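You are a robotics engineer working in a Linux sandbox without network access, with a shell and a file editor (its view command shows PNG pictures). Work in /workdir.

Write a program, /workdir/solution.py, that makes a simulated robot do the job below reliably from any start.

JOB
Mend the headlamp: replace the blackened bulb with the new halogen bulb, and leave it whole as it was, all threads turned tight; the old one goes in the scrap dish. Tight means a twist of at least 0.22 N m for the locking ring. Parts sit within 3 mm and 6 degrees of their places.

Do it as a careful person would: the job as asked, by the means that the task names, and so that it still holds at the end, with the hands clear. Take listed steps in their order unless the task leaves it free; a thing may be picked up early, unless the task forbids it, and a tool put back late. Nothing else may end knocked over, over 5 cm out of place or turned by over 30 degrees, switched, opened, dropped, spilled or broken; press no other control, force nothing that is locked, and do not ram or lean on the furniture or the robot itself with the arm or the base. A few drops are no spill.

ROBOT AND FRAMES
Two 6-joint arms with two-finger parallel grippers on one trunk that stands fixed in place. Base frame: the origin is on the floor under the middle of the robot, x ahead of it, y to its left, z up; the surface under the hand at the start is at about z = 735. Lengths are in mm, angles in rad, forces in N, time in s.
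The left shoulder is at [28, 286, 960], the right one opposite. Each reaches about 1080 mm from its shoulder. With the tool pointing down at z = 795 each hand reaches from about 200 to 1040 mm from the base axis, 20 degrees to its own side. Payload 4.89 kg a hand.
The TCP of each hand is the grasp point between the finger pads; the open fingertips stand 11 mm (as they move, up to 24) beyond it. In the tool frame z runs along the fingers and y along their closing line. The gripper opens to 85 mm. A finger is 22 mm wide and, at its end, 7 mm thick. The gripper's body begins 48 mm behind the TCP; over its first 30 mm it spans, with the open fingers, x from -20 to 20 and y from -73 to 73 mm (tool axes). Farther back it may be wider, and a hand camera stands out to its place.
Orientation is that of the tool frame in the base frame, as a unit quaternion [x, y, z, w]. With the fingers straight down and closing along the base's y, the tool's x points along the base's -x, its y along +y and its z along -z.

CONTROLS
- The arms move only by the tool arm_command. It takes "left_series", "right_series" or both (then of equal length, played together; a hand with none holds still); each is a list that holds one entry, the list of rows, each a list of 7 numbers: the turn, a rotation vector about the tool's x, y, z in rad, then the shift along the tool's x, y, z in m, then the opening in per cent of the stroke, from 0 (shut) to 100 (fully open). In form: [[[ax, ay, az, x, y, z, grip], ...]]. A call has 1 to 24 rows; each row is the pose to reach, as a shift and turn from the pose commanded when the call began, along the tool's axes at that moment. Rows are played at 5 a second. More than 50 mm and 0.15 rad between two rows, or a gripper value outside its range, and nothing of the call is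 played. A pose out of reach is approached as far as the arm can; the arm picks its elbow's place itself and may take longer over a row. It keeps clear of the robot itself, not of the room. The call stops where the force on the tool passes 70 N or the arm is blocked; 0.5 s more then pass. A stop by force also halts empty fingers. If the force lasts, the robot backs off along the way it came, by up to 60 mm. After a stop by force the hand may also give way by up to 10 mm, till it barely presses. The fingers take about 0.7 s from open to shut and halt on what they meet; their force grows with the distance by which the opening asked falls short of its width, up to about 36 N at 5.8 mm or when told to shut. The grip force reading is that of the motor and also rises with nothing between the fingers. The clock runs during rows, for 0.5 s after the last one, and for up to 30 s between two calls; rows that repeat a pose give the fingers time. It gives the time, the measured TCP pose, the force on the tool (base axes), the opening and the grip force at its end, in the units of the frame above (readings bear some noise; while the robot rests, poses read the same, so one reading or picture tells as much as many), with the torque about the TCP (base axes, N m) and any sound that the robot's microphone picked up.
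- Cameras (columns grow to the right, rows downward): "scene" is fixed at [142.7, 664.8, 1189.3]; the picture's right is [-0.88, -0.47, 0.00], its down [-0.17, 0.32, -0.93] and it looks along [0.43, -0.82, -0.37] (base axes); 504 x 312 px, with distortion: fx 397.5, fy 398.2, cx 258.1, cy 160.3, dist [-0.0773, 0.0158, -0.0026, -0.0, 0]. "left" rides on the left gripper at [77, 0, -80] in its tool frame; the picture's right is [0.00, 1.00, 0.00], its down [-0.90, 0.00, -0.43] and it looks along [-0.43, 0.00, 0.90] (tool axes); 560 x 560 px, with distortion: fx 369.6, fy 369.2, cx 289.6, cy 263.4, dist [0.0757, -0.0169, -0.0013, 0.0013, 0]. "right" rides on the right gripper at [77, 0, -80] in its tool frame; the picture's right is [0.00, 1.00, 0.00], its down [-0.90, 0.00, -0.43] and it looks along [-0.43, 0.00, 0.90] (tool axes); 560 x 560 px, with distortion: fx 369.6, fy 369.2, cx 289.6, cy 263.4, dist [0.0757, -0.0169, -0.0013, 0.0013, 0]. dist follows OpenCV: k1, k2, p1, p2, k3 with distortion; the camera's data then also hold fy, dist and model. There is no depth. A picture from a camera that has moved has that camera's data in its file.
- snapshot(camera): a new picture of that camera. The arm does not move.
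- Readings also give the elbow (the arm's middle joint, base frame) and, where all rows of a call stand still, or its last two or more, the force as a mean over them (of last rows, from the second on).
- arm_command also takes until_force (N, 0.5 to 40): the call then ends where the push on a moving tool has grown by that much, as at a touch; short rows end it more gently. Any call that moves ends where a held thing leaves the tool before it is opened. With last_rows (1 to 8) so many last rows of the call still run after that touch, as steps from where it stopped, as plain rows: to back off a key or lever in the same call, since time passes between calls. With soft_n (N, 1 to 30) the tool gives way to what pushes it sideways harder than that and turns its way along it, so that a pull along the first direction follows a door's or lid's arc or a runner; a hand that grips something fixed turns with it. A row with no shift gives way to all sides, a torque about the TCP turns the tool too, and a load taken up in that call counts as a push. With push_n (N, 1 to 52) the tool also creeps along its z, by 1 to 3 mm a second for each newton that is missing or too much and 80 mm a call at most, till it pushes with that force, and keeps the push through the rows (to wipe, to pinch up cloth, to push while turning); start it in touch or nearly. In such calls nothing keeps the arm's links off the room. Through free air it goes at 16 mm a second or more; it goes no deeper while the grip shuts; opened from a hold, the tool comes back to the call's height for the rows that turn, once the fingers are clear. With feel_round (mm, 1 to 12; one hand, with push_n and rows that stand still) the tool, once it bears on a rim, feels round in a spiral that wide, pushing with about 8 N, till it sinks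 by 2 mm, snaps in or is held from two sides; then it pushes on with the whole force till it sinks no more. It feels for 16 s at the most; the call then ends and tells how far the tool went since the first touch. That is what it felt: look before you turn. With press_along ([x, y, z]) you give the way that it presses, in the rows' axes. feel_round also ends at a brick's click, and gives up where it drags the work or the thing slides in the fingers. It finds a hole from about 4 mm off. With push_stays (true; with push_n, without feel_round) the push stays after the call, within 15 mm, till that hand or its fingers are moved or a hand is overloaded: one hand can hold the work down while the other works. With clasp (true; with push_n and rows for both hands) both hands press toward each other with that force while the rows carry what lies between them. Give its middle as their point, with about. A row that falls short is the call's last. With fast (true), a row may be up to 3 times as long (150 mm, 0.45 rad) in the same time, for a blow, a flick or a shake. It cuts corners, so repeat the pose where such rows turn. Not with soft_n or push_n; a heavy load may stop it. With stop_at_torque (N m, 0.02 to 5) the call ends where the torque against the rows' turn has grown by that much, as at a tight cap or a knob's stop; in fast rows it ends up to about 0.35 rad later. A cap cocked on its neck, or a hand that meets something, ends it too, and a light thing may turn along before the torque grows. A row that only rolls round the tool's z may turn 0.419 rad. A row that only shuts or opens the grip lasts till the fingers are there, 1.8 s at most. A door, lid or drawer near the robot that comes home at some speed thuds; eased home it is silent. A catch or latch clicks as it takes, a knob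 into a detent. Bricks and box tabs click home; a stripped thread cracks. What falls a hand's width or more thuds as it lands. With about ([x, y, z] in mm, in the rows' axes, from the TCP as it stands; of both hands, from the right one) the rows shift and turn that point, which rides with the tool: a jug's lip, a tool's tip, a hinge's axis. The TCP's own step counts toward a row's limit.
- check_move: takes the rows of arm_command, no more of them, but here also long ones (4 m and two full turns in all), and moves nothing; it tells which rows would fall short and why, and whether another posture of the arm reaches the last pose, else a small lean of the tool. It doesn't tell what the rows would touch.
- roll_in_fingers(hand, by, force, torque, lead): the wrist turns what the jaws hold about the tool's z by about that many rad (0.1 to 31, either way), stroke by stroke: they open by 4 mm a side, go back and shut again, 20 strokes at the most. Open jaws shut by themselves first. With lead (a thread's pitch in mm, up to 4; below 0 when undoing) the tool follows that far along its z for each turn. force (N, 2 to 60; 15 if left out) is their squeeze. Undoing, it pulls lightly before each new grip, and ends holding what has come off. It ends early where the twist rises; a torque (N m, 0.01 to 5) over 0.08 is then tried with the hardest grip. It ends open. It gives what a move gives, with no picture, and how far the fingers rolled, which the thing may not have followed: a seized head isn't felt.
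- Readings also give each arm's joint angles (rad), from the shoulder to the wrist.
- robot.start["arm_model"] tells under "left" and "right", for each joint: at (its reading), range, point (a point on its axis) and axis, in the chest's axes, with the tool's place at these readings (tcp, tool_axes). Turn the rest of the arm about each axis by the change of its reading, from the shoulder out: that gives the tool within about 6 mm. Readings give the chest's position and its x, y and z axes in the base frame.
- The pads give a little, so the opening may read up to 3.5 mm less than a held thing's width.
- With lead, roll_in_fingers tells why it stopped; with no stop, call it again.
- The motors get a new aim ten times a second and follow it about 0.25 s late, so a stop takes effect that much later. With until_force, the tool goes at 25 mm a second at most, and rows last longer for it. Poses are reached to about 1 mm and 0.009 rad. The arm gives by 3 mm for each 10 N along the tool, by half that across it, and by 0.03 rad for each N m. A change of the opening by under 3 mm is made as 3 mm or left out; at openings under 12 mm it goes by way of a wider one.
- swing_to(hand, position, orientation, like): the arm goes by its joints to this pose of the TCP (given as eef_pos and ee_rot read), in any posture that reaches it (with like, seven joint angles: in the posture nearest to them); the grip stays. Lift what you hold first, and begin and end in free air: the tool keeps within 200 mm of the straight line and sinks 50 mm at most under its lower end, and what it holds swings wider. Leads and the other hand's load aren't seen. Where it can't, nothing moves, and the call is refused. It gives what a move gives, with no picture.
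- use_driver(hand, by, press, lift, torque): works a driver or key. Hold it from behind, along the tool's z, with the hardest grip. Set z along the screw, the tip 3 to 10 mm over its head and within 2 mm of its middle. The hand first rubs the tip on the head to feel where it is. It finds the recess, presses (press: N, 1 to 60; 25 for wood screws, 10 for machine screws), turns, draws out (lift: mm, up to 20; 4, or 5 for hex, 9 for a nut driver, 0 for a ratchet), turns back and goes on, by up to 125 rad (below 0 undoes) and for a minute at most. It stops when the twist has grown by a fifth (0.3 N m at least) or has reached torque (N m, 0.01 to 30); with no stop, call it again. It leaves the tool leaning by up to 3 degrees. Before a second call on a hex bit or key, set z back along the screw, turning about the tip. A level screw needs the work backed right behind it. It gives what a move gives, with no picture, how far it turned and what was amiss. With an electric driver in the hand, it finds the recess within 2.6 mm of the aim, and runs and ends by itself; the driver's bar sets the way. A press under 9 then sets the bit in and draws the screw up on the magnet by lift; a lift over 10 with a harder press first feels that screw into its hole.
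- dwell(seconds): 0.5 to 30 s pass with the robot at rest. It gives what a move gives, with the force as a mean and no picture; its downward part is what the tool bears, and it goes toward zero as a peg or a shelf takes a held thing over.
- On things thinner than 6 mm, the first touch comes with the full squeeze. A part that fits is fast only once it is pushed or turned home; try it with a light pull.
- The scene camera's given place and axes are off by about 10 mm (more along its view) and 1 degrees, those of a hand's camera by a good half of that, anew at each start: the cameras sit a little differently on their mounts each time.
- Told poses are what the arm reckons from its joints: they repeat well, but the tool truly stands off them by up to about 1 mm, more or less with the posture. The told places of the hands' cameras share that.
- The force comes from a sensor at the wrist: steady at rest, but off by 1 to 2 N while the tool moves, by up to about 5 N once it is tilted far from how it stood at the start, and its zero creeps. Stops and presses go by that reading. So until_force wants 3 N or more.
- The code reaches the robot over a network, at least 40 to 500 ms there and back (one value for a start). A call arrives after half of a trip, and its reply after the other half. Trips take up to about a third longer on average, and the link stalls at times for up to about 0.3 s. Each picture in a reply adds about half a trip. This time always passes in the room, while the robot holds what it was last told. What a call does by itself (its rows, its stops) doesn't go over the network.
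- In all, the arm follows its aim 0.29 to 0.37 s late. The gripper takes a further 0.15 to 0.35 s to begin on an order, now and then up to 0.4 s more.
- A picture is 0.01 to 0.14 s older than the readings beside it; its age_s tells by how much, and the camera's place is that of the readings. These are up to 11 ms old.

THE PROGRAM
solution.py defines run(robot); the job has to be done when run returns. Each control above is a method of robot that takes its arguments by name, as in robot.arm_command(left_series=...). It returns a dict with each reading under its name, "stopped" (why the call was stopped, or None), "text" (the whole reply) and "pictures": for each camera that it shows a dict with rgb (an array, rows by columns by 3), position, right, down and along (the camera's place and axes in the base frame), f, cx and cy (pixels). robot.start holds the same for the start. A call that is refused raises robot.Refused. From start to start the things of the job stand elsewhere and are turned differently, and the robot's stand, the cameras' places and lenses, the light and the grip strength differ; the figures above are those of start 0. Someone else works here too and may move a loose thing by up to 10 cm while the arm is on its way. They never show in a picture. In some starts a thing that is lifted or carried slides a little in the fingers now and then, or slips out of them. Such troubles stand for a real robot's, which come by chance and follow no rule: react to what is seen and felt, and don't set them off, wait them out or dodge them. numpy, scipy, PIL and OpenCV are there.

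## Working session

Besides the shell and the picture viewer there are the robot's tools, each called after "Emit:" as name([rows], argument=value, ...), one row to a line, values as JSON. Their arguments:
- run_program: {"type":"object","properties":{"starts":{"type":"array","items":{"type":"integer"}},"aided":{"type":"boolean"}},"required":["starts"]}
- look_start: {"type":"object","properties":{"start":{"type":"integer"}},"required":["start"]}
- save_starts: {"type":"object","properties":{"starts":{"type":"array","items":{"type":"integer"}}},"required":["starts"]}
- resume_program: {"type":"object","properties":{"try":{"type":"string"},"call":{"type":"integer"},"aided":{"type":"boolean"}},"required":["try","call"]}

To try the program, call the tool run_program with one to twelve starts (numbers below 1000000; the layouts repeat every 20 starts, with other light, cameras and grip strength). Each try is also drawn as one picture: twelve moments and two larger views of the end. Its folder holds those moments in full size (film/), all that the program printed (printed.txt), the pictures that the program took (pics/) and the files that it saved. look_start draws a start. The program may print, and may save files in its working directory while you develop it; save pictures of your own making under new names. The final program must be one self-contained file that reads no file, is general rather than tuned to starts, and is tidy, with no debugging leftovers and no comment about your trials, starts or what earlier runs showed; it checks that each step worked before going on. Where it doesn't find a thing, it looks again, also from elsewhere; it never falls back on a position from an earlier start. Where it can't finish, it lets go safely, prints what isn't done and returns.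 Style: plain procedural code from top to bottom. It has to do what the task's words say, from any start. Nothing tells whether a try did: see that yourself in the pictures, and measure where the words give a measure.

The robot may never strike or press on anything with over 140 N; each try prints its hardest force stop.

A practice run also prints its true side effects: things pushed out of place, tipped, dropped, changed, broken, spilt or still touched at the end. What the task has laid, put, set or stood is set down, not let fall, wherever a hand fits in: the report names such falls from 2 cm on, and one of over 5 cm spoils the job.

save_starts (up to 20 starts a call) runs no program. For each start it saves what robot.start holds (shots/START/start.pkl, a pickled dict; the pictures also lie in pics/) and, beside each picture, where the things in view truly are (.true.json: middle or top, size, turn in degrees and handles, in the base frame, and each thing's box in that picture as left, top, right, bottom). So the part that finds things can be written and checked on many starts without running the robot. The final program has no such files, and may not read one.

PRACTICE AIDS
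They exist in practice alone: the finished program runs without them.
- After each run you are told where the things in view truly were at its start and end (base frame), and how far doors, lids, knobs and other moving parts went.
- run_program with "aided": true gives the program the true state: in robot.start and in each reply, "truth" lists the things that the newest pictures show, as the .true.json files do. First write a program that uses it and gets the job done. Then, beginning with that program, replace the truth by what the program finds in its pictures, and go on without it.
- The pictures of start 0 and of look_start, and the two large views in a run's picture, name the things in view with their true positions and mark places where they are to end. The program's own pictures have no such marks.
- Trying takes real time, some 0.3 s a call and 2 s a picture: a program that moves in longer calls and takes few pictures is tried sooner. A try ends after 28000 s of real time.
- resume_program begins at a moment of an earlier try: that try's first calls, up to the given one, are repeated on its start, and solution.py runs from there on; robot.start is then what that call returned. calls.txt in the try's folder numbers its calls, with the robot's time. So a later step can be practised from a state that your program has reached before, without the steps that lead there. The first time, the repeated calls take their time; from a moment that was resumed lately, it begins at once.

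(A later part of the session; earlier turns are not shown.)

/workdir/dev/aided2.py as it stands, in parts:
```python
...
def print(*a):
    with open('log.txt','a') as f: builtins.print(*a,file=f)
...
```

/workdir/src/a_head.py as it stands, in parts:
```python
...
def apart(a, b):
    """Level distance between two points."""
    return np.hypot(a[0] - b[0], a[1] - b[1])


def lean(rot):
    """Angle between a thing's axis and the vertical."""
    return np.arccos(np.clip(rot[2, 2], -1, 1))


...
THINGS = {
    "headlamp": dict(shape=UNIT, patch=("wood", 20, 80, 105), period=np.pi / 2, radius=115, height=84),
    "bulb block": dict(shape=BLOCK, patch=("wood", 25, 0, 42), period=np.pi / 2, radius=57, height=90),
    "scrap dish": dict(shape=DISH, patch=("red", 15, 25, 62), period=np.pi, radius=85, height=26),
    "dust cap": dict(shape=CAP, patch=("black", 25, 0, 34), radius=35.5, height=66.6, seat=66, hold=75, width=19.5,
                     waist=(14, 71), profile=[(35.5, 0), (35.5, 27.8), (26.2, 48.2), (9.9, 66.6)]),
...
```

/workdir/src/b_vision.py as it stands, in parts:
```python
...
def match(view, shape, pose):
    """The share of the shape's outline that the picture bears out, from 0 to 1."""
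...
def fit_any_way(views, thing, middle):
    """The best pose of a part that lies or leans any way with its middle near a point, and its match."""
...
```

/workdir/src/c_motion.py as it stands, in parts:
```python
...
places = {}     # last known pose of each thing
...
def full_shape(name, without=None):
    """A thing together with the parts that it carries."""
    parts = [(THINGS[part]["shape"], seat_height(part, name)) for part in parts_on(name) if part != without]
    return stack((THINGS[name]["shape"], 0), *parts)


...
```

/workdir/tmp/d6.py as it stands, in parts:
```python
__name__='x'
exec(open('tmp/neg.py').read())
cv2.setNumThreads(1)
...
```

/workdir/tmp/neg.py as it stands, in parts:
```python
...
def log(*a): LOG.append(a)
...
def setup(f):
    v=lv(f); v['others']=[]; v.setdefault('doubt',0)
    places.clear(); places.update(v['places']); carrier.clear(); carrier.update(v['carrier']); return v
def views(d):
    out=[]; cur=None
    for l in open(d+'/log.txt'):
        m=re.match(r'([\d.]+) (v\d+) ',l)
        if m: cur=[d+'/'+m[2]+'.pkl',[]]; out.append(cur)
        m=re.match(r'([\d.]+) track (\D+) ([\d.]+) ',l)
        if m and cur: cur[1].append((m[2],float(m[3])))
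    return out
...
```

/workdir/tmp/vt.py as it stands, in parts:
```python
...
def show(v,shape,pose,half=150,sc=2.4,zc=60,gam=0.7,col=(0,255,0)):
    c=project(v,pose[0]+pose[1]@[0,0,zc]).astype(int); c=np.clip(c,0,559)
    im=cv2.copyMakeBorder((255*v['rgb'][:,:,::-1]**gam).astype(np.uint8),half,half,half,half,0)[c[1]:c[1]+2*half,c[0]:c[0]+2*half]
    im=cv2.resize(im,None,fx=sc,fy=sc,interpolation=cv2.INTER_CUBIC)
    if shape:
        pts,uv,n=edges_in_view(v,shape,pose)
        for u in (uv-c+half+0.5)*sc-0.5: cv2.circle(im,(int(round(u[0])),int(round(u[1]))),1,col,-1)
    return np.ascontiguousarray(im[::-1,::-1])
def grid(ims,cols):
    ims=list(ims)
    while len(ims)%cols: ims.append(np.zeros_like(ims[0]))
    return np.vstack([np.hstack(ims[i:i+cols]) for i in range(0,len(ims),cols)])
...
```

```bash
cd /workdir; cat > tmp/ex.py <<'EOF'
__name__='x'
exec(open('tmp/neg.py').read())
cv2.setNumThreads(1)
def exams(pat):
    out=[]
    for d in sorted(glob.glob(pat)):
        L=open(d+'/log.txt').read().split('\n')
        for i,l in enumerate(L):
            m=re.match(r'([\d.]+) examine (\D+) ([\d.]+) \[(.*?)\]',l)
            if m:
                fs=[x.split()[1] for x in L[:i] if re.match(r'[\d.]+ v\d+ ',x)][-2:]
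                out.append(dict(d=d,t=float(m[1]),name=m[2],q=float(m[3]),mid=np.array([float(x) for x in m[4].split()]),fs=[d+'/'+f+'.pkl' for f in fs]))
    return out
def prep(e):
    V=[setup(f) for f in e['fs']]; name=e['name']
    others=[(full_shape(o),places[o]) for o in places if o not in carrier and o!=name and apart(places[o][0],e['mid'])<THINGS[o]['radius']+40]
    for v in V: v['others']=others
    return V
def tile(e,V,po,q,half=70,sc=2.2):
    th=THINGS[e['name']]; ims=[show(v,th['shape'],po,half=half,sc=sc,zc=th['height']/2) for v in V]
    cv2.putText(ims[0],f"{e['d'][-3:]} {e['t']} {e['name'].split()[-1]} {q:.2f} l{np.degrees(lean(po[1])):.0f}",(3,14),0,0.5,(0,255,255),1); return np.hstack(ims)
EOF
cat > tmp/x1.py <<'EOF'
exec(open('tmp/ex.py').read())
ims=[]
for e in exams('runs/035_*'):
    if e['t'] in (364.6,175.9,221.6,733.1,725.9,132.9):
        V=prep(e); t=time.time(); po,q=fit_any_way(V,THINGS[e['name']],e['mid']); print(e['t'],q,time.time()-t); ims.append(tile(e,V,po,q,half=65,sc=2))
cv2.imwrite('tmp/o.png',grid(ims,3))
EOF
python3 tmp/x1.py
```

```text
132.9 0.8208672619665307 1.3427627086639404
364.6 0.5084901196607723 1.4270343780517578
175.9 0.6083900841599693 1.0774478912353516
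221.6 0.578280947934717 1.0468239784240723
725.9 0.5301298459099978 0.7734384536743164
733.1 0.6166626262024991 0.7639076709747314
```

View /workdir/tmp/o.png

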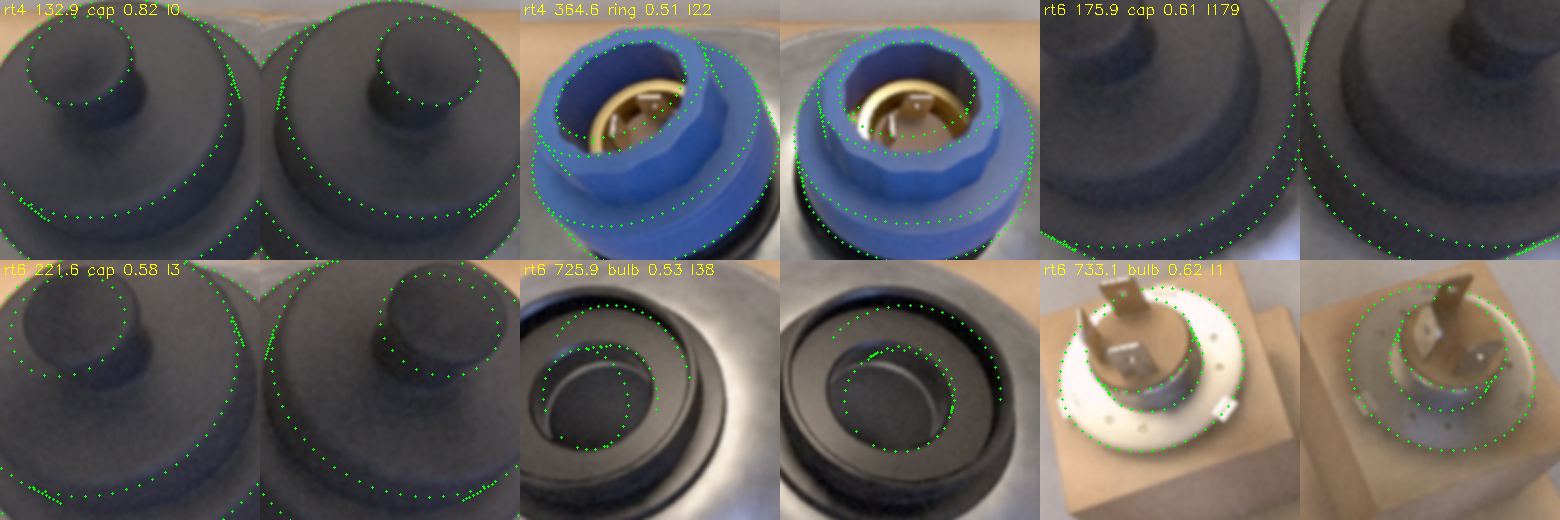

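```bash
cd /workdir && wc -l src/*.py && cat src/a_head.py
```

```text
  150 src/a_head.py
  257 src/b_vision.py
  310 src/c_motion.py
  437 src/d_job.py
   13 src/dbg.py
 1167 total
"""Replace the blackened bulb of a headlamp with the new halogen bulb.

The right hand takes off the dust cap, the locking ring and the pressure collar, the left hand lays
the old bulb in the scrap dish, and the right hand fits the new bulb and puts the parts back.
Things are found by their colour and measured by fitting their outlines to the hand cameras' pictures.
Lengths are in mm. A pose is a pair (position, rotation matrix) in the base frame.
"""
import cv2
import numpy as np
from scipy.spatial.transform import Rotation

TABLE = 735.0
EYE = np.eye(3)
UP = np.array([0.0, 0.0, 1.0])
DOWN = np.diag([-1.0, 1.0, -1.0])
SIDE = {"left": 1, "right": -1}
SEEN, SURE = 0.57, 0.7
MOUNT_SLACK = [6, 6, 8, 0.012, 0.012, 0.012]
CELL = 4.0
GRID = np.stack(np.meshgrid(np.arange(140, 960, CELL), np.arange(-760, 760, CELL), [TABLE], indexing="ij"), -1)[:, :, 0]


# ---------------------------------------------------------------- geometry

def turn(vector):
    return Rotation.from_rotvec(vector).as_matrix()


def yaw(angle):
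    return turn([0, 0, angle])


def pitch(angle):
    return turn([0, angle, 0])


def unit(v):
    return v / np.maximum(np.linalg.norm(v, axis=-1, keepdims=True), 1e-9)


def wrap(angle, period=2 * np.pi):
    return (angle + period / 2) % period - period / 2


def heading(v):
    return np.arctan2(v[1], v[0])


def apart(a, b):
    """Level distance between two points."""
    return np.hypot(a[0] - b[0], a[1] - b[1])


def lean(rot):
    """Angle between a thing's axis and the vertical."""
    return np.arccos(np.clip(rot[2, 2], -1, 1))


def align(a, b):
    """The smallest rotation that takes direction a to direction b."""
    axis = np.cross(a, b)
    if np.linalg.norm(axis) < 1e-6:
        return EYE if a @ b > 0 else pitch(np.pi)
    return turn(unit(axis) * np.arctan2(np.linalg.norm(axis), a @ b))


def fingertip(opening):
    """How far the fingertips stand beyond the TCP."""
    return np.sqrt(57.05 ** 2 - (opening / 2 - 5) ** 2) - 32.0


def rectangle(half_x, half_y, z):
    corners = [(-half_x, -half_y, z), (half_x, -half_y, z), (half_x, half_y, z), (-half_x, half_y, z)]
    return [(corners[i], corners[i - 1]) for i in range(4)]


def blade(a, b):
    return [((*a, 66), (*a, 79.2)), ((*b, 66), (*b, 79.2)), ((*a, 80.2), (*b, 80.2))]


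def stack(*parts):
    """One shape made of several, each given with the height of its foot."""
    whole = dict(rims=[], lines=[], tubes=[], hidden=[], boxes=[])
    for shape, dz in parts:
        whole["rims"] += [(r, z + dz) for r, z in shape.get("rims", [])]
        whole["lines"] += [[(x, y, z + dz) for x, y, z in line] for line in shape.get("lines", [])]
        for key in ("tubes", "hidden", "boxes"):
            whole[key] += [(*solid[:-2], solid[-2] + dz, solid[-1] + dz) for solid in shape.get(key, [])]
    return whole


def hull(thing, pose):
    """Points all round a part."""
    a = np.linspace(0, 2 * np.pi, 24, endpoint=False)
    points = [np.stack([r * np.cos(a), r * np.sin(a), z + 0 * a], 1) for r, z in thing["profile"]]
    return np.concatenate(points) @ pose[1].T + pose[0]


def underside(points):
    """The point under the middle of a body, level with its lowest point."""
    low, high = points.min(0), points.max(0)
    return np.r_[(low + high)[:2] / 2, low[2]]


# ---------------------------------------------------------------- the things of the job
# A shape stands on z = 0. Its edges are rims (radius, z), lines and the flanks of its tubes; tubes and
# hidden tubes (bore, radius, z0, z1) and boxes (x, y, half x, half y, z0, z1) hide what lies behind them.

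UNIT = dict(lines=rectangle(85, 85, 19.3), boxes=[(0, 0, 85, 85, 0, 19.3)],
            rims=[(78.3, 21.5), (78.3, 26.8), (31.8, 71), (26.8, 83.5), (24, 83.5)],
            hidden=[(0, 78.3, 21.5, 26.8), (0, 76, 24, 34), (0, 70, 30, 43), (0, 60, 40, 53), (0, 48, 50, 61),
                    (0, 36, 58, 67), (13, 31.8, 66, 71), (13, 25, 60, 76), (24, 26.8, 71, 83.5)])
CAP = dict(rims=[(35.6, 1), (35.45, 28.4), (26.65, 48.2), (9.95, 66.9)],
           tubes=[(0, 35.6, 1, 28.4), (0, 26.9, 28.4, 48.2)], hidden=[(0, 8.3, 46, 66.6)])
RING = dict(rims=[(30.85, -0.5), (26.8, -0.5), (30.6, 17), (22, 32.7), (16.6, 32.6), (16.85, 13.9)],
            tubes=[(26.8, 30.85, -0.5, 17), (16.6, 22, 17, 32.6)], hidden=[(17, 30, 13.9, 17.5)])
COLLAR = dict(rims=[(22.7, -0.5), (23.1, 3.4), (16.25, 18.6), (13.3, 18.7), (13.3, 0.8)],
              tubes=[(13.3, 23.1, -0.5, 3.4), (13.3, 16.25, 3.4, 18.6)])
BULB = dict(rims=[(7.3, 9.6), (21.9, 54.2), (11.95, 53.7), (11.9, 65.5)],
            tubes=[(0, 7.3, 9.6, 38), (0, 11.9, 53.7, 64)],
            hidden=[(0, 12, 38, 50), (0, 19, 46, 53), (0, 21.9, 52.5, 54.2), (0, 11.9, 60, 65.5)],
            boxes=[(8.4, 0, 0.8, 3.9, 65.5, 80.2), (-8.4, 0, 0.8, 3.9, 65.5, 80.2), (0, 8.6, 3.9, 0.8, 65.5, 80.2)])
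BLADES = blade((8.4, -3.9), (8.4, 3.9)) + blade((-8.4, -3.9), (-8.4, 3.9)) + blade((-3.9, 8.6), (3.9, 8.6))
KEYED_BULB = dict(BULB, lines=BLADES)
BLOCK = dict(lines=rectangle(40, 40, 3.6) + rectangle(27.05, 27.05, 57.5),
             boxes=[(0, 0, 40, 40, 0, 3.6), (0, 0, 27.05, 27.05, 0, 57.5)])
DISH = dict(lines=rectangle(55, 65, 24.5) + rectangle(49, 59, 4),
            boxes=[(x, y, 3 if x else 55, 3 if y else 65, 0, 24) for x, y in ((52, 0), (-52, 0), (0, 62), (0, -62))])
BULB_IN_BLOCK = 9.7

# patch: its colour, the height of that and its inner and outer radius. period: the turn after which it looks the same.
# seat: height of the foot on the headlamp. hold: height of the TCP over the foot. width: between the pads.
# waist: where along its axis a lying part is gripped, and its width there. profile: the corners (radius, z) of its form.
A_BULB = dict(shape=BULB, patch=("busy", 18, 0, 24), radius=45, height=80.2, seat=28, hold=80, width=23.4, waist=(69, 23.4),
              profile=[(1, 0), (7.3, 7), (22.5, 52), (22.5, 55), (11.9, 65.5), (9.5, 80.2)])
THINGS = {
    "headlamp": dict(shape=UNIT, patch=("wood", 20, 80, 105), period=np.pi / 2, radius=115, height=84),
    "bulb block": dict(shape=BLOCK, patch=("wood", 25, 0, 42), period=np.pi / 2, radius=57, height=90),
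    "scrap dish": dict(shape=DISH, patch=("red", 15, 25, 62), period=np.pi, radius=85, height=26),
    "dust cap": dict(shape=CAP, patch=("black", 25, 0, 34), radius=35.5, height=66.6, seat=66, hold=75, width=19.5,
                     waist=(14, 71), profile=[(35.5, 0), (35.5, 27.8), (26.2, 48.2), (9.9, 66.6)]),
    "locking ring": dict(shape=RING, patch=("blue", 16, 15, 31), radius=31, height=32.6, seat=72, hold=42, width=44.8,
                         waist=(8, 61.5), profile=[(30.75, 0), (30.75, 16.4), (22.4, 32.6)]),
    "pressure collar": dict(shape=COLLAR, patch=("brass", 6, 10, 23), radius=23, height=18.7, seat=82, hold=29, width=32.3,
                            waist=(2, 46), profile=[(23.1, 0), (23.1, 3.4), (16.25, 18.7)]),
    "old bulb": A_BULB,
    "new bulb": A_BULB,
}
PARTS = [name for name in THINGS if "seat" in THINGS[name]]
```

```bash
cd /workdir && cat src/b_vision.py
```

```text
# ---------------------------------------------------------------- seeing

def make_view(picture, mount, tool, opening):
    """A picture with its camera; mount is the camera's offset (shift, turn) from its told place.

    Till the mount has been measured, heights in the picture are in doubt.
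    """
    u, _, vt = np.linalg.svd(np.array([picture["right"], picture["down"], picture["along"]], float).T)
    rgb = cv2.GaussianBlur(picture["rgb"].astype(np.float32) / 255, (0, 0), 0.8)
    return dict(place=np.array(picture["position"], float), axes=u @ vt, mount=mount, tool=tool, opening=opening,
                lens=(picture["f"], picture["fy"], picture["cx"], picture["cy"]), dist=np.array(picture["dist"], float),
                doubt=0 if mount.any() else 15, others=[], rgb=rgb, image=np.sqrt(rgb), covered=np.zeros(rgb.shape[:2], np.uint8))


def camera(view, change=0.0):
    mount = view["mount"] + change
    return view["place"] + view["axes"] @ mount[:3], view["axes"] @ turn(mount[3:])


def project(view, points, change=0.0):
    place, axes = camera(view, change)
    q = (points - place) @ axes
    depth = np.maximum(q[..., 2], 1.0)
    x, y = np.clip(q[..., 0] / depth, -1.2, 1.2), np.clip(q[..., 1] / depth, -1.2, 1.2)
    r = x * x + y * y
    k1, k2, p1, p2, k3 = view["dist"]
    fx, fy, cx, cy = view["lens"]
    return np.stack([fx * (x * k + 2 * p1 * x * y + p2 * (r + 2 * x * x)) + cx,
                     fy * (y * k + p1 * (r + 2 * y * y) + 2 * p2 * x * y) + cy], -1)


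def sample(image, uv):
    grid = uv.reshape(-1, uv.shape[-2], 2).astype(np.float32)
    return cv2.remap(image, grid, None, cv2.INTER_LINEAR, borderMode=cv2.BORDER_REPLICATE).reshape(*uv.shape[:-1], -1)


def in_sight(view, points):
    """Which points lie in the picture, hidden neither by the fingers nor by what they hold."""
    tcp, axes = view["tool"]
    eye, p = (camera(view)[0] - tcp) @ axes, (points - tcp) @ axes
    half, tip = view["opening"] / 2, fingertip(view["opening"])
    uv = project(view, points)
    size = np.array(view["covered"].shape[::-1])
    seen = ((uv > 3) & (uv < size - 4)).all(-1)
    u, v = np.moveaxis(np.clip(uv, 0, size - 1).astype(int), -1, 0)
    seen &= view["covered"][v, u] == 0
    for x in (13.0, 6.0, 0.0, -6.0, -13.0):
        s = (x - eye[0]) / np.minimum(p[..., 0] - eye[0], -1e-6)
        y, z = abs(eye[1] + s * (p[..., 1] - eye[1])), eye[2] + s * (p[..., 2] - eye[2])
        back = half + 10 + 0.6 * np.clip(tip - 8 - z, 0, 70)
        seen &= ~((s < 1.03) & (z < tip + 2) & (y < back) & ((y > half - 1.5) | (z < tip - 52)))
    return seen


def inside(shape, p, margin=0.4):
    r, z = np.hypot(p[..., 0], p[..., 1]), p[..., 2]
    hit = np.zeros(r.shape, bool)
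    for bore, radius, z0, z1 in shape.get("tubes", []) + shape.get("hidden", []):
        hit |= (r < radius - margin) & (r >= bore + margin * (bore > 0)) & (z > z0 + margin) & (z < z1 - margin)
    for x, y, dx, dy, z0, z1 in shape.get("boxes", []):
        hit |= (abs(p[..., 0] - x) < dx - margin) & (abs(p[..., 1] - y) < dy - margin) & (z > z0 + margin) & (z < z1 - margin)
    return hit


def hides(shape, points, eye):
    """Which points a shape hides from an eye, all in the shape's frame."""
    rays = points[:, None] + unit(eye - points)[:, None] * np.geomspace(0.8, 170, 48)[:, None]
    return inside(shape, rays).any(1)


def outline(shape, eye):
    """Points and directions along the edges of a shape that an eye sees, in the shape's frame."""
    points, ways = [], []
    for r, z in shape.get("rims", []):
        a = np.linspace(0, 2 * np.pi, int(np.clip(2.5 * r, 24, 90)), endpoint=False)
        points.append(np.stack([r * np.cos(a), r * np.sin(a), z + 0 * a], 1))
        ways.append(np.stack([-np.sin(a), np.cos(a), 0 * a], 1))
    lines, far = list(shape.get("lines", [])), np.hypot(eye[0], eye[1])
    for _, r, z0, z1 in shape.get("tubes", []):
        if far > r and z1 - z0 > 4:
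            for a in heading(eye) + np.array([-1, 1]) * np.arccos(r / far):
                lines.append([(r * np.cos(a), r * np.sin(a), z) for z in (z0, z1)])
    for a, b in np.array(lines, float).reshape(-1, 2, 3):
        count = int(np.clip(np.linalg.norm(b - a) / 2.2, 2, 24))
        points.append(a + np.linspace(0.12, 0.88, count)[:, None] * (b - a))
        ways.append(np.tile(unit(b - a), (count, 1)))
    points, ways = np.concatenate(points), np.concatenate(ways)
    seen = ~hides(shape, points, eye)
    return points[seen], ways[seen]


def edges_in_view(view, shape, pose):
    """The shape's edge points that show in the picture: base frame, pixels, and normals in the picture."""
    (pos, rot), eye = pose, camera(view)[0]
    points, ways = outline(shape, (eye - pos) @ rot)
    points, ways = points @ rot.T + pos, ways @ rot.T
    seen = in_sight(view, points)
    for other, (foot, axes) in view["others"]:
        seen &= ~hides(other, (points - foot) @ axes, (eye - foot) @ axes)
    points, ways = points[seen], ways[seen]
    uv = project(view, points)
    along = unit(project(view, points + 0.5 * ways) - uv)
    return points, uv, np.stack([-along[:, 1], along[:, 0]], 1)


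def nearest_edges(view, uv, normal, reach):
    """For each point, the way along its normal to an edge of the picture, and how clear that edge is."""
    d = np.arange(-reach - 1, reach + 1.01, 0.5)
    profile = sample(view["image"], uv[:, None] + d[:, None] * normal[:, None])
    slope, d = np.linalg.norm(profile[:, 2:] - profile[:, :-2], axis=2), d[1:-1]
    peak = (slope[:, 1:-1] >= slope[:, 2:]) & (slope[:, 1:-1] > slope[:, :-2])
    merit = peak * np.minimum(slope[:, 1:-1], 0.1) * np.exp(-(d[1:-1] / reach) ** 2)
    i, j = np.arange(len(uv)), merit.argmax(1) + 1
    a, b, c = slope[i, j - 1], slope[i, j], slope[i, j + 1]
    shift = d[j] + np.clip(0.25 * (a - c) / np.minimum(a - 2 * b + c, -1e-6), -0.5, 0.5)
    return shift, np.where(merit.max(1) > 0, np.clip((b - 0.012) / 0.05, 0, 1), 0)


def edge_maps(view):
    """The picture's edge strength for each of twelve directions of the normal."""
    if "edges" not in view:
        gx, gy = cv2.Sobel(view["image"], cv2.CV_32F, 1, 0) / 8, cv2.Sobel(view["image"], cv2.CV_32F, 0, 1) / 8
        xx, yy, xy = (gx * gx).sum(2), (gy * gy).sum(2), (gx * gy).sum(2)
        a = (np.arange(12) * np.pi / 6).astype(np.float32)[:, None, None]
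        across = np.sqrt(2.5 * np.maximum((xx - yy) * np.cos(a) + 2 * xy * np.sin(a) - 0.6 * (xx + yy), 0))
        view["edges"] = np.clip((across - 0.008) / 0.04, 0, 1)
    return view["edges"]


def directions(normal):
    return np.round(np.arctan2(normal[:, 1], normal[:, 0]) / np.pi * 12).astype(int) % 12


def best_shift(view, uv, normal, span):
    """The shift in pixels, up to span, that puts most of the points on edges."""
    maps = edge_maps(view)
    total = np.zeros((2 * span + 1, 2 * span + 1), np.float32)
    for k, (u, v) in zip(directions(normal), np.round(uv).astype(int)):
        u0, u1 = max(u - span, 0), min(u + span + 1, maps.shape[2])
        v0, v1 = max(v - span, 0), min(v + span + 1, maps.shape[1])
        total[v0 - v + span:v1 - v + span, u0 - u + span:u1 - u + span] += maps[k, v0:v1, u0:u1]
    total = cv2.GaussianBlur(total, (0, 0), 1.0)
    v, u = np.unravel_index(total.argmax(), total.shape)
    return np.array([u - span, v - span], float)


def match(view, shape, pose):
    """The share of the shape's outline that the picture bears out, from 0 to 1."""
    _, uv, normal = edges_in_view(view, shape, pose)
    if len(uv) < max(20, 0.25 * len(outline(shape, (camera(view)[0] - pose[0]) @ pose[1])[0])):
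        return 0.0
    shift, clear = nearest_edges(view, uv, normal, 3)
    u, v = np.round(uv + shift[:, None] * normal).astype(int).T
    return float(np.mean(np.minimum(2 * edge_maps(view)[directions(normal), v, u], 1) * (clear > 0) / (1 + (shift / 1.5) ** 4)))


def fit(views, shape, pose, slack, reaches, axes=EYE, pivot=0.0, mount_slack=None):
    """Move a shape till its outline lies on the pictures' edges; gives its pose and the poorest match.

    slack is how freely it may shift along and turn about the axes, round the point at height pivot.
    Edges are sought within each of the reaches (pixels) in turn. With mount_slack the camera is fitted too.
    """
    slack = np.r_[slack, np.zeros(6) if mount_slack is None else mount_slack]
    free, moved = np.flatnonzero(slack), np.zeros(12)
    pos, rot = np.array(pose[0], float), pose[1]
    for reach in reaches:
        middle = pos + pivot * rot[:, 2]
        normal_matrix, pull = np.eye(len(free)), -moved[free] / slack[free]
        for view in views:
            points, uv, normal = edges_in_view(view, shape, (pos, rot))
            if len(uv) < 20:
                continue
            if reach > 10:
                jump = best_shift(view, uv, normal, reach)
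                shift, weight = nearest_edges(view, uv + jump, normal, 4)
                shift, weight = shift + normal @ jump, weight / (1 + (shift / 3) ** 2) ** 2
            else:
                shift, weight = nearest_edges(view, uv, normal, reach)
                weight = weight / (1 + (2 * shift / reach) ** 2) ** 2
            columns = []
            for step in 1e-3 * np.diag(slack)[free]:
                tried = points + axes @ step[:3] + np.cross(axes @ step[3:6], points - middle)
                columns.append(1e3 * ((project(view, tried, step[6:]) - uv) * normal).sum(1))
            weighted = np.array(columns) * 0.3 * weight
            normal_matrix += weighted @ np.array(columns).T
            pull += weighted @ shift
        step = np.zeros(12)
        step[free] = np.linalg.solve(normal_matrix, pull) * slack[free]
        moved += step
        rot = turn(axes @ step[3:6]) @ rot
        pos = middle + axes @ step[:3] - pivot * rot[:, 2]
        for view in views:
            view["mount"] = view["mount"] + step[6:]
    return (pos, rot), min(match(view, shape, (pos, rot)) for view in views)


def colour_masks(view):
    """Which pixels have each of the things' colours, judged against the grey of the table."""
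    if "colours" not in view:
        logs = np.log(view["rgb"] + 0.02)
        plain = (np.ptp(logs, axis=2) < 0.25) & (logs[..., 1] > -1.2)
        r, g, b = np.moveaxis(logs - np.median(logs[plain] if plain.any() else logs.reshape(-1, 3), 0), 2, 0)
        warm, sunny, bright = r - g, g - b, np.maximum(np.maximum(r, g), b)
        busy = edge_maps(view).max(0) > 0.25
        view["colours"] = dict(red=(warm > 0.3) & (sunny < 0.5 * warm),
                               wood=(warm > 0.08) & (sunny > 0.12) & (warm > 0.4 * sunny) & (warm < 1.6 * sunny),
                               brass=(sunny > 0.2) & (warm < 0.55 * sunny) & (bright > -0.4),
                               blue=(b - r > 0.25) & (b - g > 0.18), black=bright < -0.6, busy=busy,
                               bare=(abs(warm) < 0.12) & (abs(sunny) < 0.14) & (abs(bright) < 0.5) & ~busy)
    return view["colours"]


def colour_map(view, colour, height=0.0):
    """Where over the table's grid the picture shows a colour at a given height."""
    points = GRID + height * UP
    mask = colour_masks(view)[colour].astype(np.float32)
    return sample(mask, project(view, points))[..., 0] * in_sight(view, points)


def sightings(views, patch, heights, region=1.0):
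    """Points at some heights over a region of the table where most pictures show such a patch, the likeliest first."""
    colour, _, inner, outer = patch
    steps = np.arange(-int((outer + 30) / CELL), int((outer + 30) / CELL) + 1) * CELL
    r = np.hypot(*np.meshgrid(steps, steps))
    on, off = (r >= inner) & (r <= outer), ((r > outer + 15) & (r < outer + 30)) | (r < inner - 25)
    shown = [np.median([colour_map(view, colour, height) for view in views], 0) for height in heights]
    score = np.array([cv2.filter2D(layer, -1, on / on.sum() - off / off.sum()) for layer in shown]) * region
    points, found = np.array([GRID + height * UP for height in heights]), []
    while len(found) < 6 and score.max() > 0.15:
        found.append(points[np.unravel_index(score.argmax(), score.shape)])
        score[:, np.linalg.norm((GRID - found[-1])[..., :2], axis=2) < outer] = 0
    return found


def detect(view, thing, shape):
    """The best pose of a thing that stands on the table anywhere in the picture, and its match."""
    best, period, height = (None, 0.0), thing.get("period", 0.0), thing["patch"][1]
    slack = [30, 30, view["doubt"], 0, 0, 0.2 if period else 0]
    for point in sightings([view], thing["patch"], [height]):
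        for angle in np.arange(-period / 2, period / 2 - 0.01, np.pi / 12) if period else [0.0]:
            found = fit([view], shape, (point - height * UP, yaw(angle)), slack, [20, 6, 4, 3])
            if found[1] > best[1] and apart(found[0][0], point) < 35:
                best = found
    return best


def fit_any_way(views, thing, middle):
    """The best pose of a part that lies or leans any way with its middle near a point, and its match."""
    half, slack = thing["height"] / 2, [10, 10, 10, 0.2, 0.2, 0.2]
    leanings = [EYE, pitch(np.pi)] + [yaw(way * np.pi / 6) @ pitch(angle) for way in range(12) for angle in (0.5, 1.2, 2.0)]
    rough = [fit(views, thing["shape"], (middle - half * rot[:, 2], rot), slack, [24, 12, 6], pivot=half) for rot in leanings]
    rough.sort(key=lambda found: -found[1])
    fine = [fit(views, thing["shape"], pose, slack, [8, 6, 4, 4, 3, 2], pivot=half) for pose, _ in rough[:10]]
    return max(fine, key=lambda found: found[1] * (hull(thing, found[0])[:, 2].min() > TABLE - 5))
```

```bash
cd /workdir && cat src/c_motion.py
```

```text
# ---------------------------------------------------------------- what is known while the job runs

state = {}      # the robot, its last reading, the sounds heard, the map of bare table
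arms = {}       # per hand: commanded pose, grip, camera mount, the part held and its pose in the tool frame
places = {}     # last known pose of each thing
carrier = {}    # for a part that sits in its seat: the thing that carries it


def begin(robot):
    for memory in (state, arms, places, carrier):
        memory.clear()
    state.update(robot=robot, reading=robot.start, heard="", bare=np.zeros(GRID.shape[:2], bool), bulb_turn=None)
    for hand in SIDE:
        arms[hand] = dict(aim=measured(hand), trust=1, grip=100.0, mount=np.zeros(6), holds=None, held=None)
    carrier.update({name: "bulb block" if name == "new bulb" else "headlamp" for name in PARTS})


def require(condition, trouble):
    if not condition:
        raise RuntimeError(trouble)


def measured(hand):
    reading = state["reading"]
    return np.array(reading[hand + "_eef_pos"], float), Rotation.from_quat(reading[hand + "_ee_rot"]).as_matrix()


def opening(hand):
    return state["reading"][hand + "_opening"]


def seat_height(name, base):
    return BULB_IN_BLOCK if base == "bulb block" else THINGS[name]["seat"]


def parts_on(base):
    return [name for name in carrier if carrier[name] == base]


def is_lost(name):
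    return name not in places and name not in carrier


def full_shape(name, without=None):
    """A thing together with the parts that it carries."""
    parts = [(THINGS[part]["shape"], seat_height(part, name)) for part in parts_on(name) if part != without]
    return stack((THINGS[name]["shape"], 0), *parts)


def held_pose(hand, tool=None):
    (pos, rot), (offset, twist) = tool or measured(hand), arms[hand]["held"]
    return pos + rot @ offset, rot @ twist


def note_hold(hand, pose):
    pos, rot = measured(hand)
    arms[hand]["held"] = rot.T @ (pose[0] - pos), rot.T @ pose[1]


def slant(hand):
    """How far the held part leans when the fingers point down."""
    return lean(DOWN @ arms[hand]["held"][1])


def lies_across(hand):
    return slant(hand) > 0.6


def tool_for(hand, pose):
    """The pose of the tool that brings the held part to a given pose."""
    offset, twist = arms[hand]["held"]
    rot = pose[1] @ twist.T
    return pose[0] - rot @ offset, rot


# ---------------------------------------------------------------- moving

def take_reading(hand, reply, disturbed):
    """Keep a reply; after a stop or a press the hand's commanded pose is taken from the reading."""
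    state["reading"] = reply
    state["heard"] += " " + str(reply.get("heard") or "")
    if disturbed:
        arms[hand].update(aim=measured(hand), trust=0)


def check_hold(hand):
    """Notice a part that has slipped out, by the fingers having shut."""
    name = arms[hand]["holds"]
    if "left the tool" in (state["reading"]["stopped"] or ""):
        take_reading(hand, state["robot"].dwell(seconds=1), True)
    if name and opening(hand) < 5:
        arms[hand]["holds"] = None
        del places[name]
        raise RuntimeError(f"the {name} slipped out of the fingers")


def downward(hand):
    """The way down, in the axes of the hand's rows."""
    return [float(v) for v in arms[hand]["aim"][1].T @ -UP]


def rows_to(hand, pos, rot, step):
    start, axes = arms[hand]["aim"]
    shift, twist = axes.T @ (pos - start), Rotation.from_matrix(axes.T @ rot).as_rotvec()
    count = max(1, int(np.ceil(max(np.linalg.norm(shift) / step, np.linalg.norm(twist) / 0.14))))
    return [[*map(float, np.r_[twist, shift / 1000] * i / count), arms[hand]["grip"]] for i in range(1, count + 1)]


def move(hand, pos=None, rot=None, gap=None, step=40.0, rest=0, **options):
    """Go straight to a pose, with the fingers gap mm apart; gives why it was stopped, or None."""
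    arm = arms[hand]
    pos, rot = arm["aim"][0] if pos is None else np.array(pos, float), arm["aim"][1] if rot is None else rot
    if gap is not None:
        arm["grip"] = float(np.clip(gap / 0.85, 0, 100))
    while True:
        rows = rows_to(hand, pos, rot, step)
        last = len(rows) + rest <= 24
        rows = rows + rows[-1:] * rest if last else rows[:min(len(rows) - 1, 24)]
        reply = state["robot"].arm_command(**{hand + "_series": [rows]}, **options)
        start, axes = arm["aim"]
        arm["aim"] = start + axes @ np.array(rows[-1][3:6]) * 1000, axes @ turn(rows[-1][:3])
        take_reading(hand, reply, reply["stopped"] or "push_n" in options)
        check_hold(hand)
        if last or reply["stopped"]:
            return reply["stopped"]


def fly(hand, pos=None, rot=None, gap=None):
    """A move through free air, where the reading also corrects the record of the commanded pose."""
    arm = arms[hand]
    for _ in range(2):
        require(not move(hand, pos, rot, gap, rest=1), f"the {hand} hand was stopped on its way")
        (pos, rot), (now_pos, now_rot) = arm["aim"], measured(hand)
        shift, twist = now_pos - pos, Rotation.from_matrix(now_rot @ rot.T).as_rotvec()
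        short = max(np.linalg.norm(shift), 100 * np.linalg.norm(twist))
        arm["trust"] = 1 if short > 2.5 else min(arm["trust"] + 1, 3)
        arm["aim"] = pos + shift / arm["trust"], turn(twist / arm["trust"]) @ rot
        if short < 4:
            return
        log("fly", hand, short, pos, now_pos, state["reading"][hand + "_joint angles"])
    require(short < 15, f"the {hand} hand did not get where it was sent")


def within_reach(hand, *poses):
    """Whether the arm can go through these poses in turn."""
    start, axes = arms[hand]["aim"]
    rows = [[*map(float, np.r_[Rotation.from_matrix(axes.T @ rot).as_rotvec(), axes.T @ (pos - start) / 1000]),
             arms[hand]["grip"]] for pos, rot in poses]
    return "fall short" not in state["robot"].check_move(**{hand + "_series": [rows]})["text"]


def clear_height(hand, rot):
    """The height of the TCP at which the hand and its load pass over all the things."""
    tops = [THINGS[n]["seat"] + THINGS[n]["height"] for n in PARTS if carrier.get(n) == "headlamp" or is_lost(n)]
    name = arms[hand]["holds"]
    hangs = -hull(THINGS[name], held_pose(hand, (np.zeros(3), rot)))[:, 2].min() if name else 0
    return TABLE + max([THINGS["bulb block"]["height"]] + tops) + 18 + max(hangs, 30)


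def rise(hand):
    pos, rot = arms[hand]["aim"]
    if pos[2] < clear_height(hand, rot) - 2:
        fly(hand, [pos[0], pos[1], clear_height(hand, rot)])


def travel(hand, pos, rot, gap=None):
    """Go up and over the things to above a place, and no lower than that place."""
    rise(hand)
    axes = arms[hand]["aim"][1]
    roll = SIDE[hand] * state["reading"][hand + "_joint angles"][6]
    twist = Rotation.from_matrix(axes.T @ rot).as_rotvec()[2]
    if abs(roll - twist) > np.pi:
        fly(hand, rot=axes @ yaw(roll))
    fly(hand, [pos[0], pos[1], max(pos[2], clear_height(hand, rot))], rot, gap)


def stand_aside(hand):
    rise(hand)
    pos = arms[hand]["aim"][0]
    travel(hand, [min(pos[0], 480), pos[1], max(pos[2], 1040)], DOWN, 85)
    travel(hand, [400, 460 * SIDE[hand], 1100], DOWN)


# ---------------------------------------------------------------- finding things

def measure_hold(hand, view):
    """See how the held part sits in the fingers, also if it has slid or tipped between them."""
    thing, pose, axes = THINGS[arms[hand]["holds"]], held_pose(hand), view["tool"][1]
    shape, spin = (KEYED_BULB, 0.1) if thing is A_BULB else (thing["shape"], 0)
    pivot, play = thing["hold"] - 18, 0.4 + abs(opening(hand) - thing["width"]) / 2
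    best = fit([view], shape, pose, [2, 0.4, 0, 0.002, 0.004, 0], [12, 5, 3, 2], axes, pivot)
    for sideways, tip in ((0.15, 0.0), (8, 0.0), (8, -0.15), (8, 0.15), (8, -0.3), (8, 0.3)):
        middle, rot = pose[0] + pivot * pose[1][:, 2], turn(tip * axes[:, 1]) @ pose[1]
        slid = fit([view], shape, (middle - pivot * rot[:, 2], rot), [sideways, play, 8, 0.02, 0.15, spin],
                   [36, 12, 6, 4, 3, 2], axes, pivot)
        if slid[1] > best[1] + (0.06 if slid[0][0][2] < pose[0][2] else 0.14):
            best = slid
        if best[1] > 0.62:
            break
    log("in hand", arms[hand]["holds"], best[1], axes.T @ (best[0][0] + pivot * best[0][1][:, 2] - view["tool"][0]), np.degrees(axes.T @ best[0][1][:, 2])[:2])
    if best[1] > 0.4:
        note_hold(hand, best[0])


def look(hand):
    """Take a picture with a hand's camera; a held part is measured in it and then masked out."""
    arm = arms[hand]
    view = make_view(state["robot"].snapshot(camera=hand)["pictures"][hand], arm["mount"], measured(hand), opening(hand))
    if arm["holds"]:
        if not lies_across(hand):
            measure_hold(hand, view)
        corners = project(view, hull(THINGS[arm["holds"]], held_pose(hand))).astype(np.int32)
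        cv2.fillConvexPoly(view["covered"], cv2.convexHull(corners), 1)
        view["covered"] = cv2.dilate(view["covered"], np.ones((9, 9), np.uint8))
    keep(view, hand)
    return view


def bulb_turn(view, pose, base):
    """Turn a bulb's pose about its axis till the three blades fit the picture; keyed, it stands square to its base."""
    blades = dict(lines=BLADES, hidden=BULB["tubes"] + BULB["hidden"], boxes=BULB["boxes"])
    tries = [fit([view], KEYED_BULB, (pose[0], pose[1] @ yaw(angle)), [0.2, 0.2, 0, 0, 0, 0.08], [4, 2], pose[1])[0]
             for angle in np.radians(np.arange(0, 360, 8))]
    pos, rot = max(tries, key=lambda tried: match(view, blades, tried))
    skew = wrap(heading(rot[:, 0]) - heading(places[base][1][:, 0]), np.pi / 2)
    return pos, rot @ yaw(-skew) if abs(skew) < 0.06 else rot


def track(view, name):
    """Measure a thing anew at or near its last known place; tells whether the picture shows it."""
    thing, base = THINGS[name], carrier.get(name)
    if base:
        if not track(view, base):
            return False
        view = {**view, "others": [(full_shape(base, without=name), places[base])]}
        home = places[base][0] + seat_height(name, base) * UP
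        pose, score = fit([view], thing["shape"], (home, EYE), [1, 1, 0.4, 0.005, 0.005, 0], [5, 3, 2])
        if thing is A_BULB and score > SEEN:
            pose = bulb_turn(view, pose, base)
    else:
        shape, (pos, rot) = full_shape(name), places[name]
        last, slack = ([pos[0], pos[1], TABLE], yaw(heading(rot[:, 0]))), [20, 20, view["doubt"], 0, 0, 0.1 * ("period" in thing)]
        pose, score = max((fit([view], shape, last, slack, [reach, 8, 5, 3, 2]) for reach in (24, 8)), key=lambda found: found[1])
        if score < SURE:
            elsewhere = detect(view, thing, shape)
            if elsewhere[1] > score + 0.05 and apart(elsewhere[0][0], pos) < 160:
                pose, score = elsewhere
    log("track", name, score, pose[0], np.degrees(heading(pose[1][:, 0])))
    if score > SEEN:
        places[name] = pose
    return score > SEEN


def search(hand, name):
    """Look for a thing from one high place after another; what is seen must show again from above it."""
    side, last = SIDE[hand], places.get(name)
    lookouts = [(400, 130 * side), (400, -130 * side), (400, 380 * side), (520, 0), (300, 0), (520, 300 * side)]
    if last:
        lookouts.sort(key=lambda spot: apart(spot, last[0] - [100, 0, 0]))
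    for x, y in lookouts:
        travel(hand, [x, y, 1150], DOWN)
        view = look(hand)
        state["bare"] |= colour_map(view, "bare") > 0.5
        pose, score = detect(view, THINGS[name], full_shape(name))
        log("search", name, score, pose and pose[0])
        if score > SEEN and pose[0][0] < 820:
            travel(hand, [np.clip(pose[0][0] - 30, 300, 700), pose[0][1], 1050], DOWN)
            places[name] = pose
            if track(look(hand), name) and apart(places[name][0], pose[0]) < 25:
                return
    places.pop(name, None)
    if last and name not in PARTS:
        places[name] = last
    raise RuntimeError(f"the {name} is nowhere to be seen")


def look_at(hand, name):
    """Hover high over a thing till it is seen below the hand; gives that picture."""
    for _ in range(4):
        pos = places[name][0]
        travel(hand, pos + [-40, 0, 210], DOWN)
        view = look(hand)
        if not track(view, name):
            search(hand, name)
        elif apart(places[name][0], pos) < 20:
            return view
    raise RuntimeError(f"the {name} is not where it should be")


def calibrate(hand):
    """Find how a hand's camera really sits, from views of the headlamp with the wrist turned."""
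    if "headlamp" not in places:
        search(hand, "headlamp")
    shape, views, score = full_shape("headlamp"), [], 0.0
    pose = np.r_[places["headlamp"][0][:2], TABLE], places["headlamp"][1]
    for dx, dy, z, angle in ((-40, 0, 300, 0), (0, 70, 240, 0), (0, 0, 190, 1.6), (0, 0, 180, 0), (0, 0, 190, -1.6)):
        travel(hand, pose[0] + [dx, dy, z], yaw(angle) @ DOWN, 85)
        views.append({**look(hand), "mount": views[-1]["mount"] if views else arms[hand]["mount"]})
        pose, score = fit(views, shape, pose, [10, 10, 0, 0, 0, 0.05], [30, 14, 8, 5], mount_slack=MOUNT_SLACK)
        if score < 0.45:
            break
    pose, score = fit(views, shape, pose, [10, 10, 0, 0, 0, 0.05], [4, 3, 2, 2], mount_slack=MOUNT_SLACK)
    log("calibrate", hand, score, pose[0], np.degrees(heading(pose[1][:, 0])), views[0]["mount"] * [1, 1, 1, 1e3, 1e3, 1e3])
    if score < SEEN:
        del places["headlamp"]
        raise RuntimeError(f"the {hand} camera's pictures of the headlamp do not agree")
    places["headlamp"] = pose
    arms[hand]["mount"] = views[0]["mount"]
```

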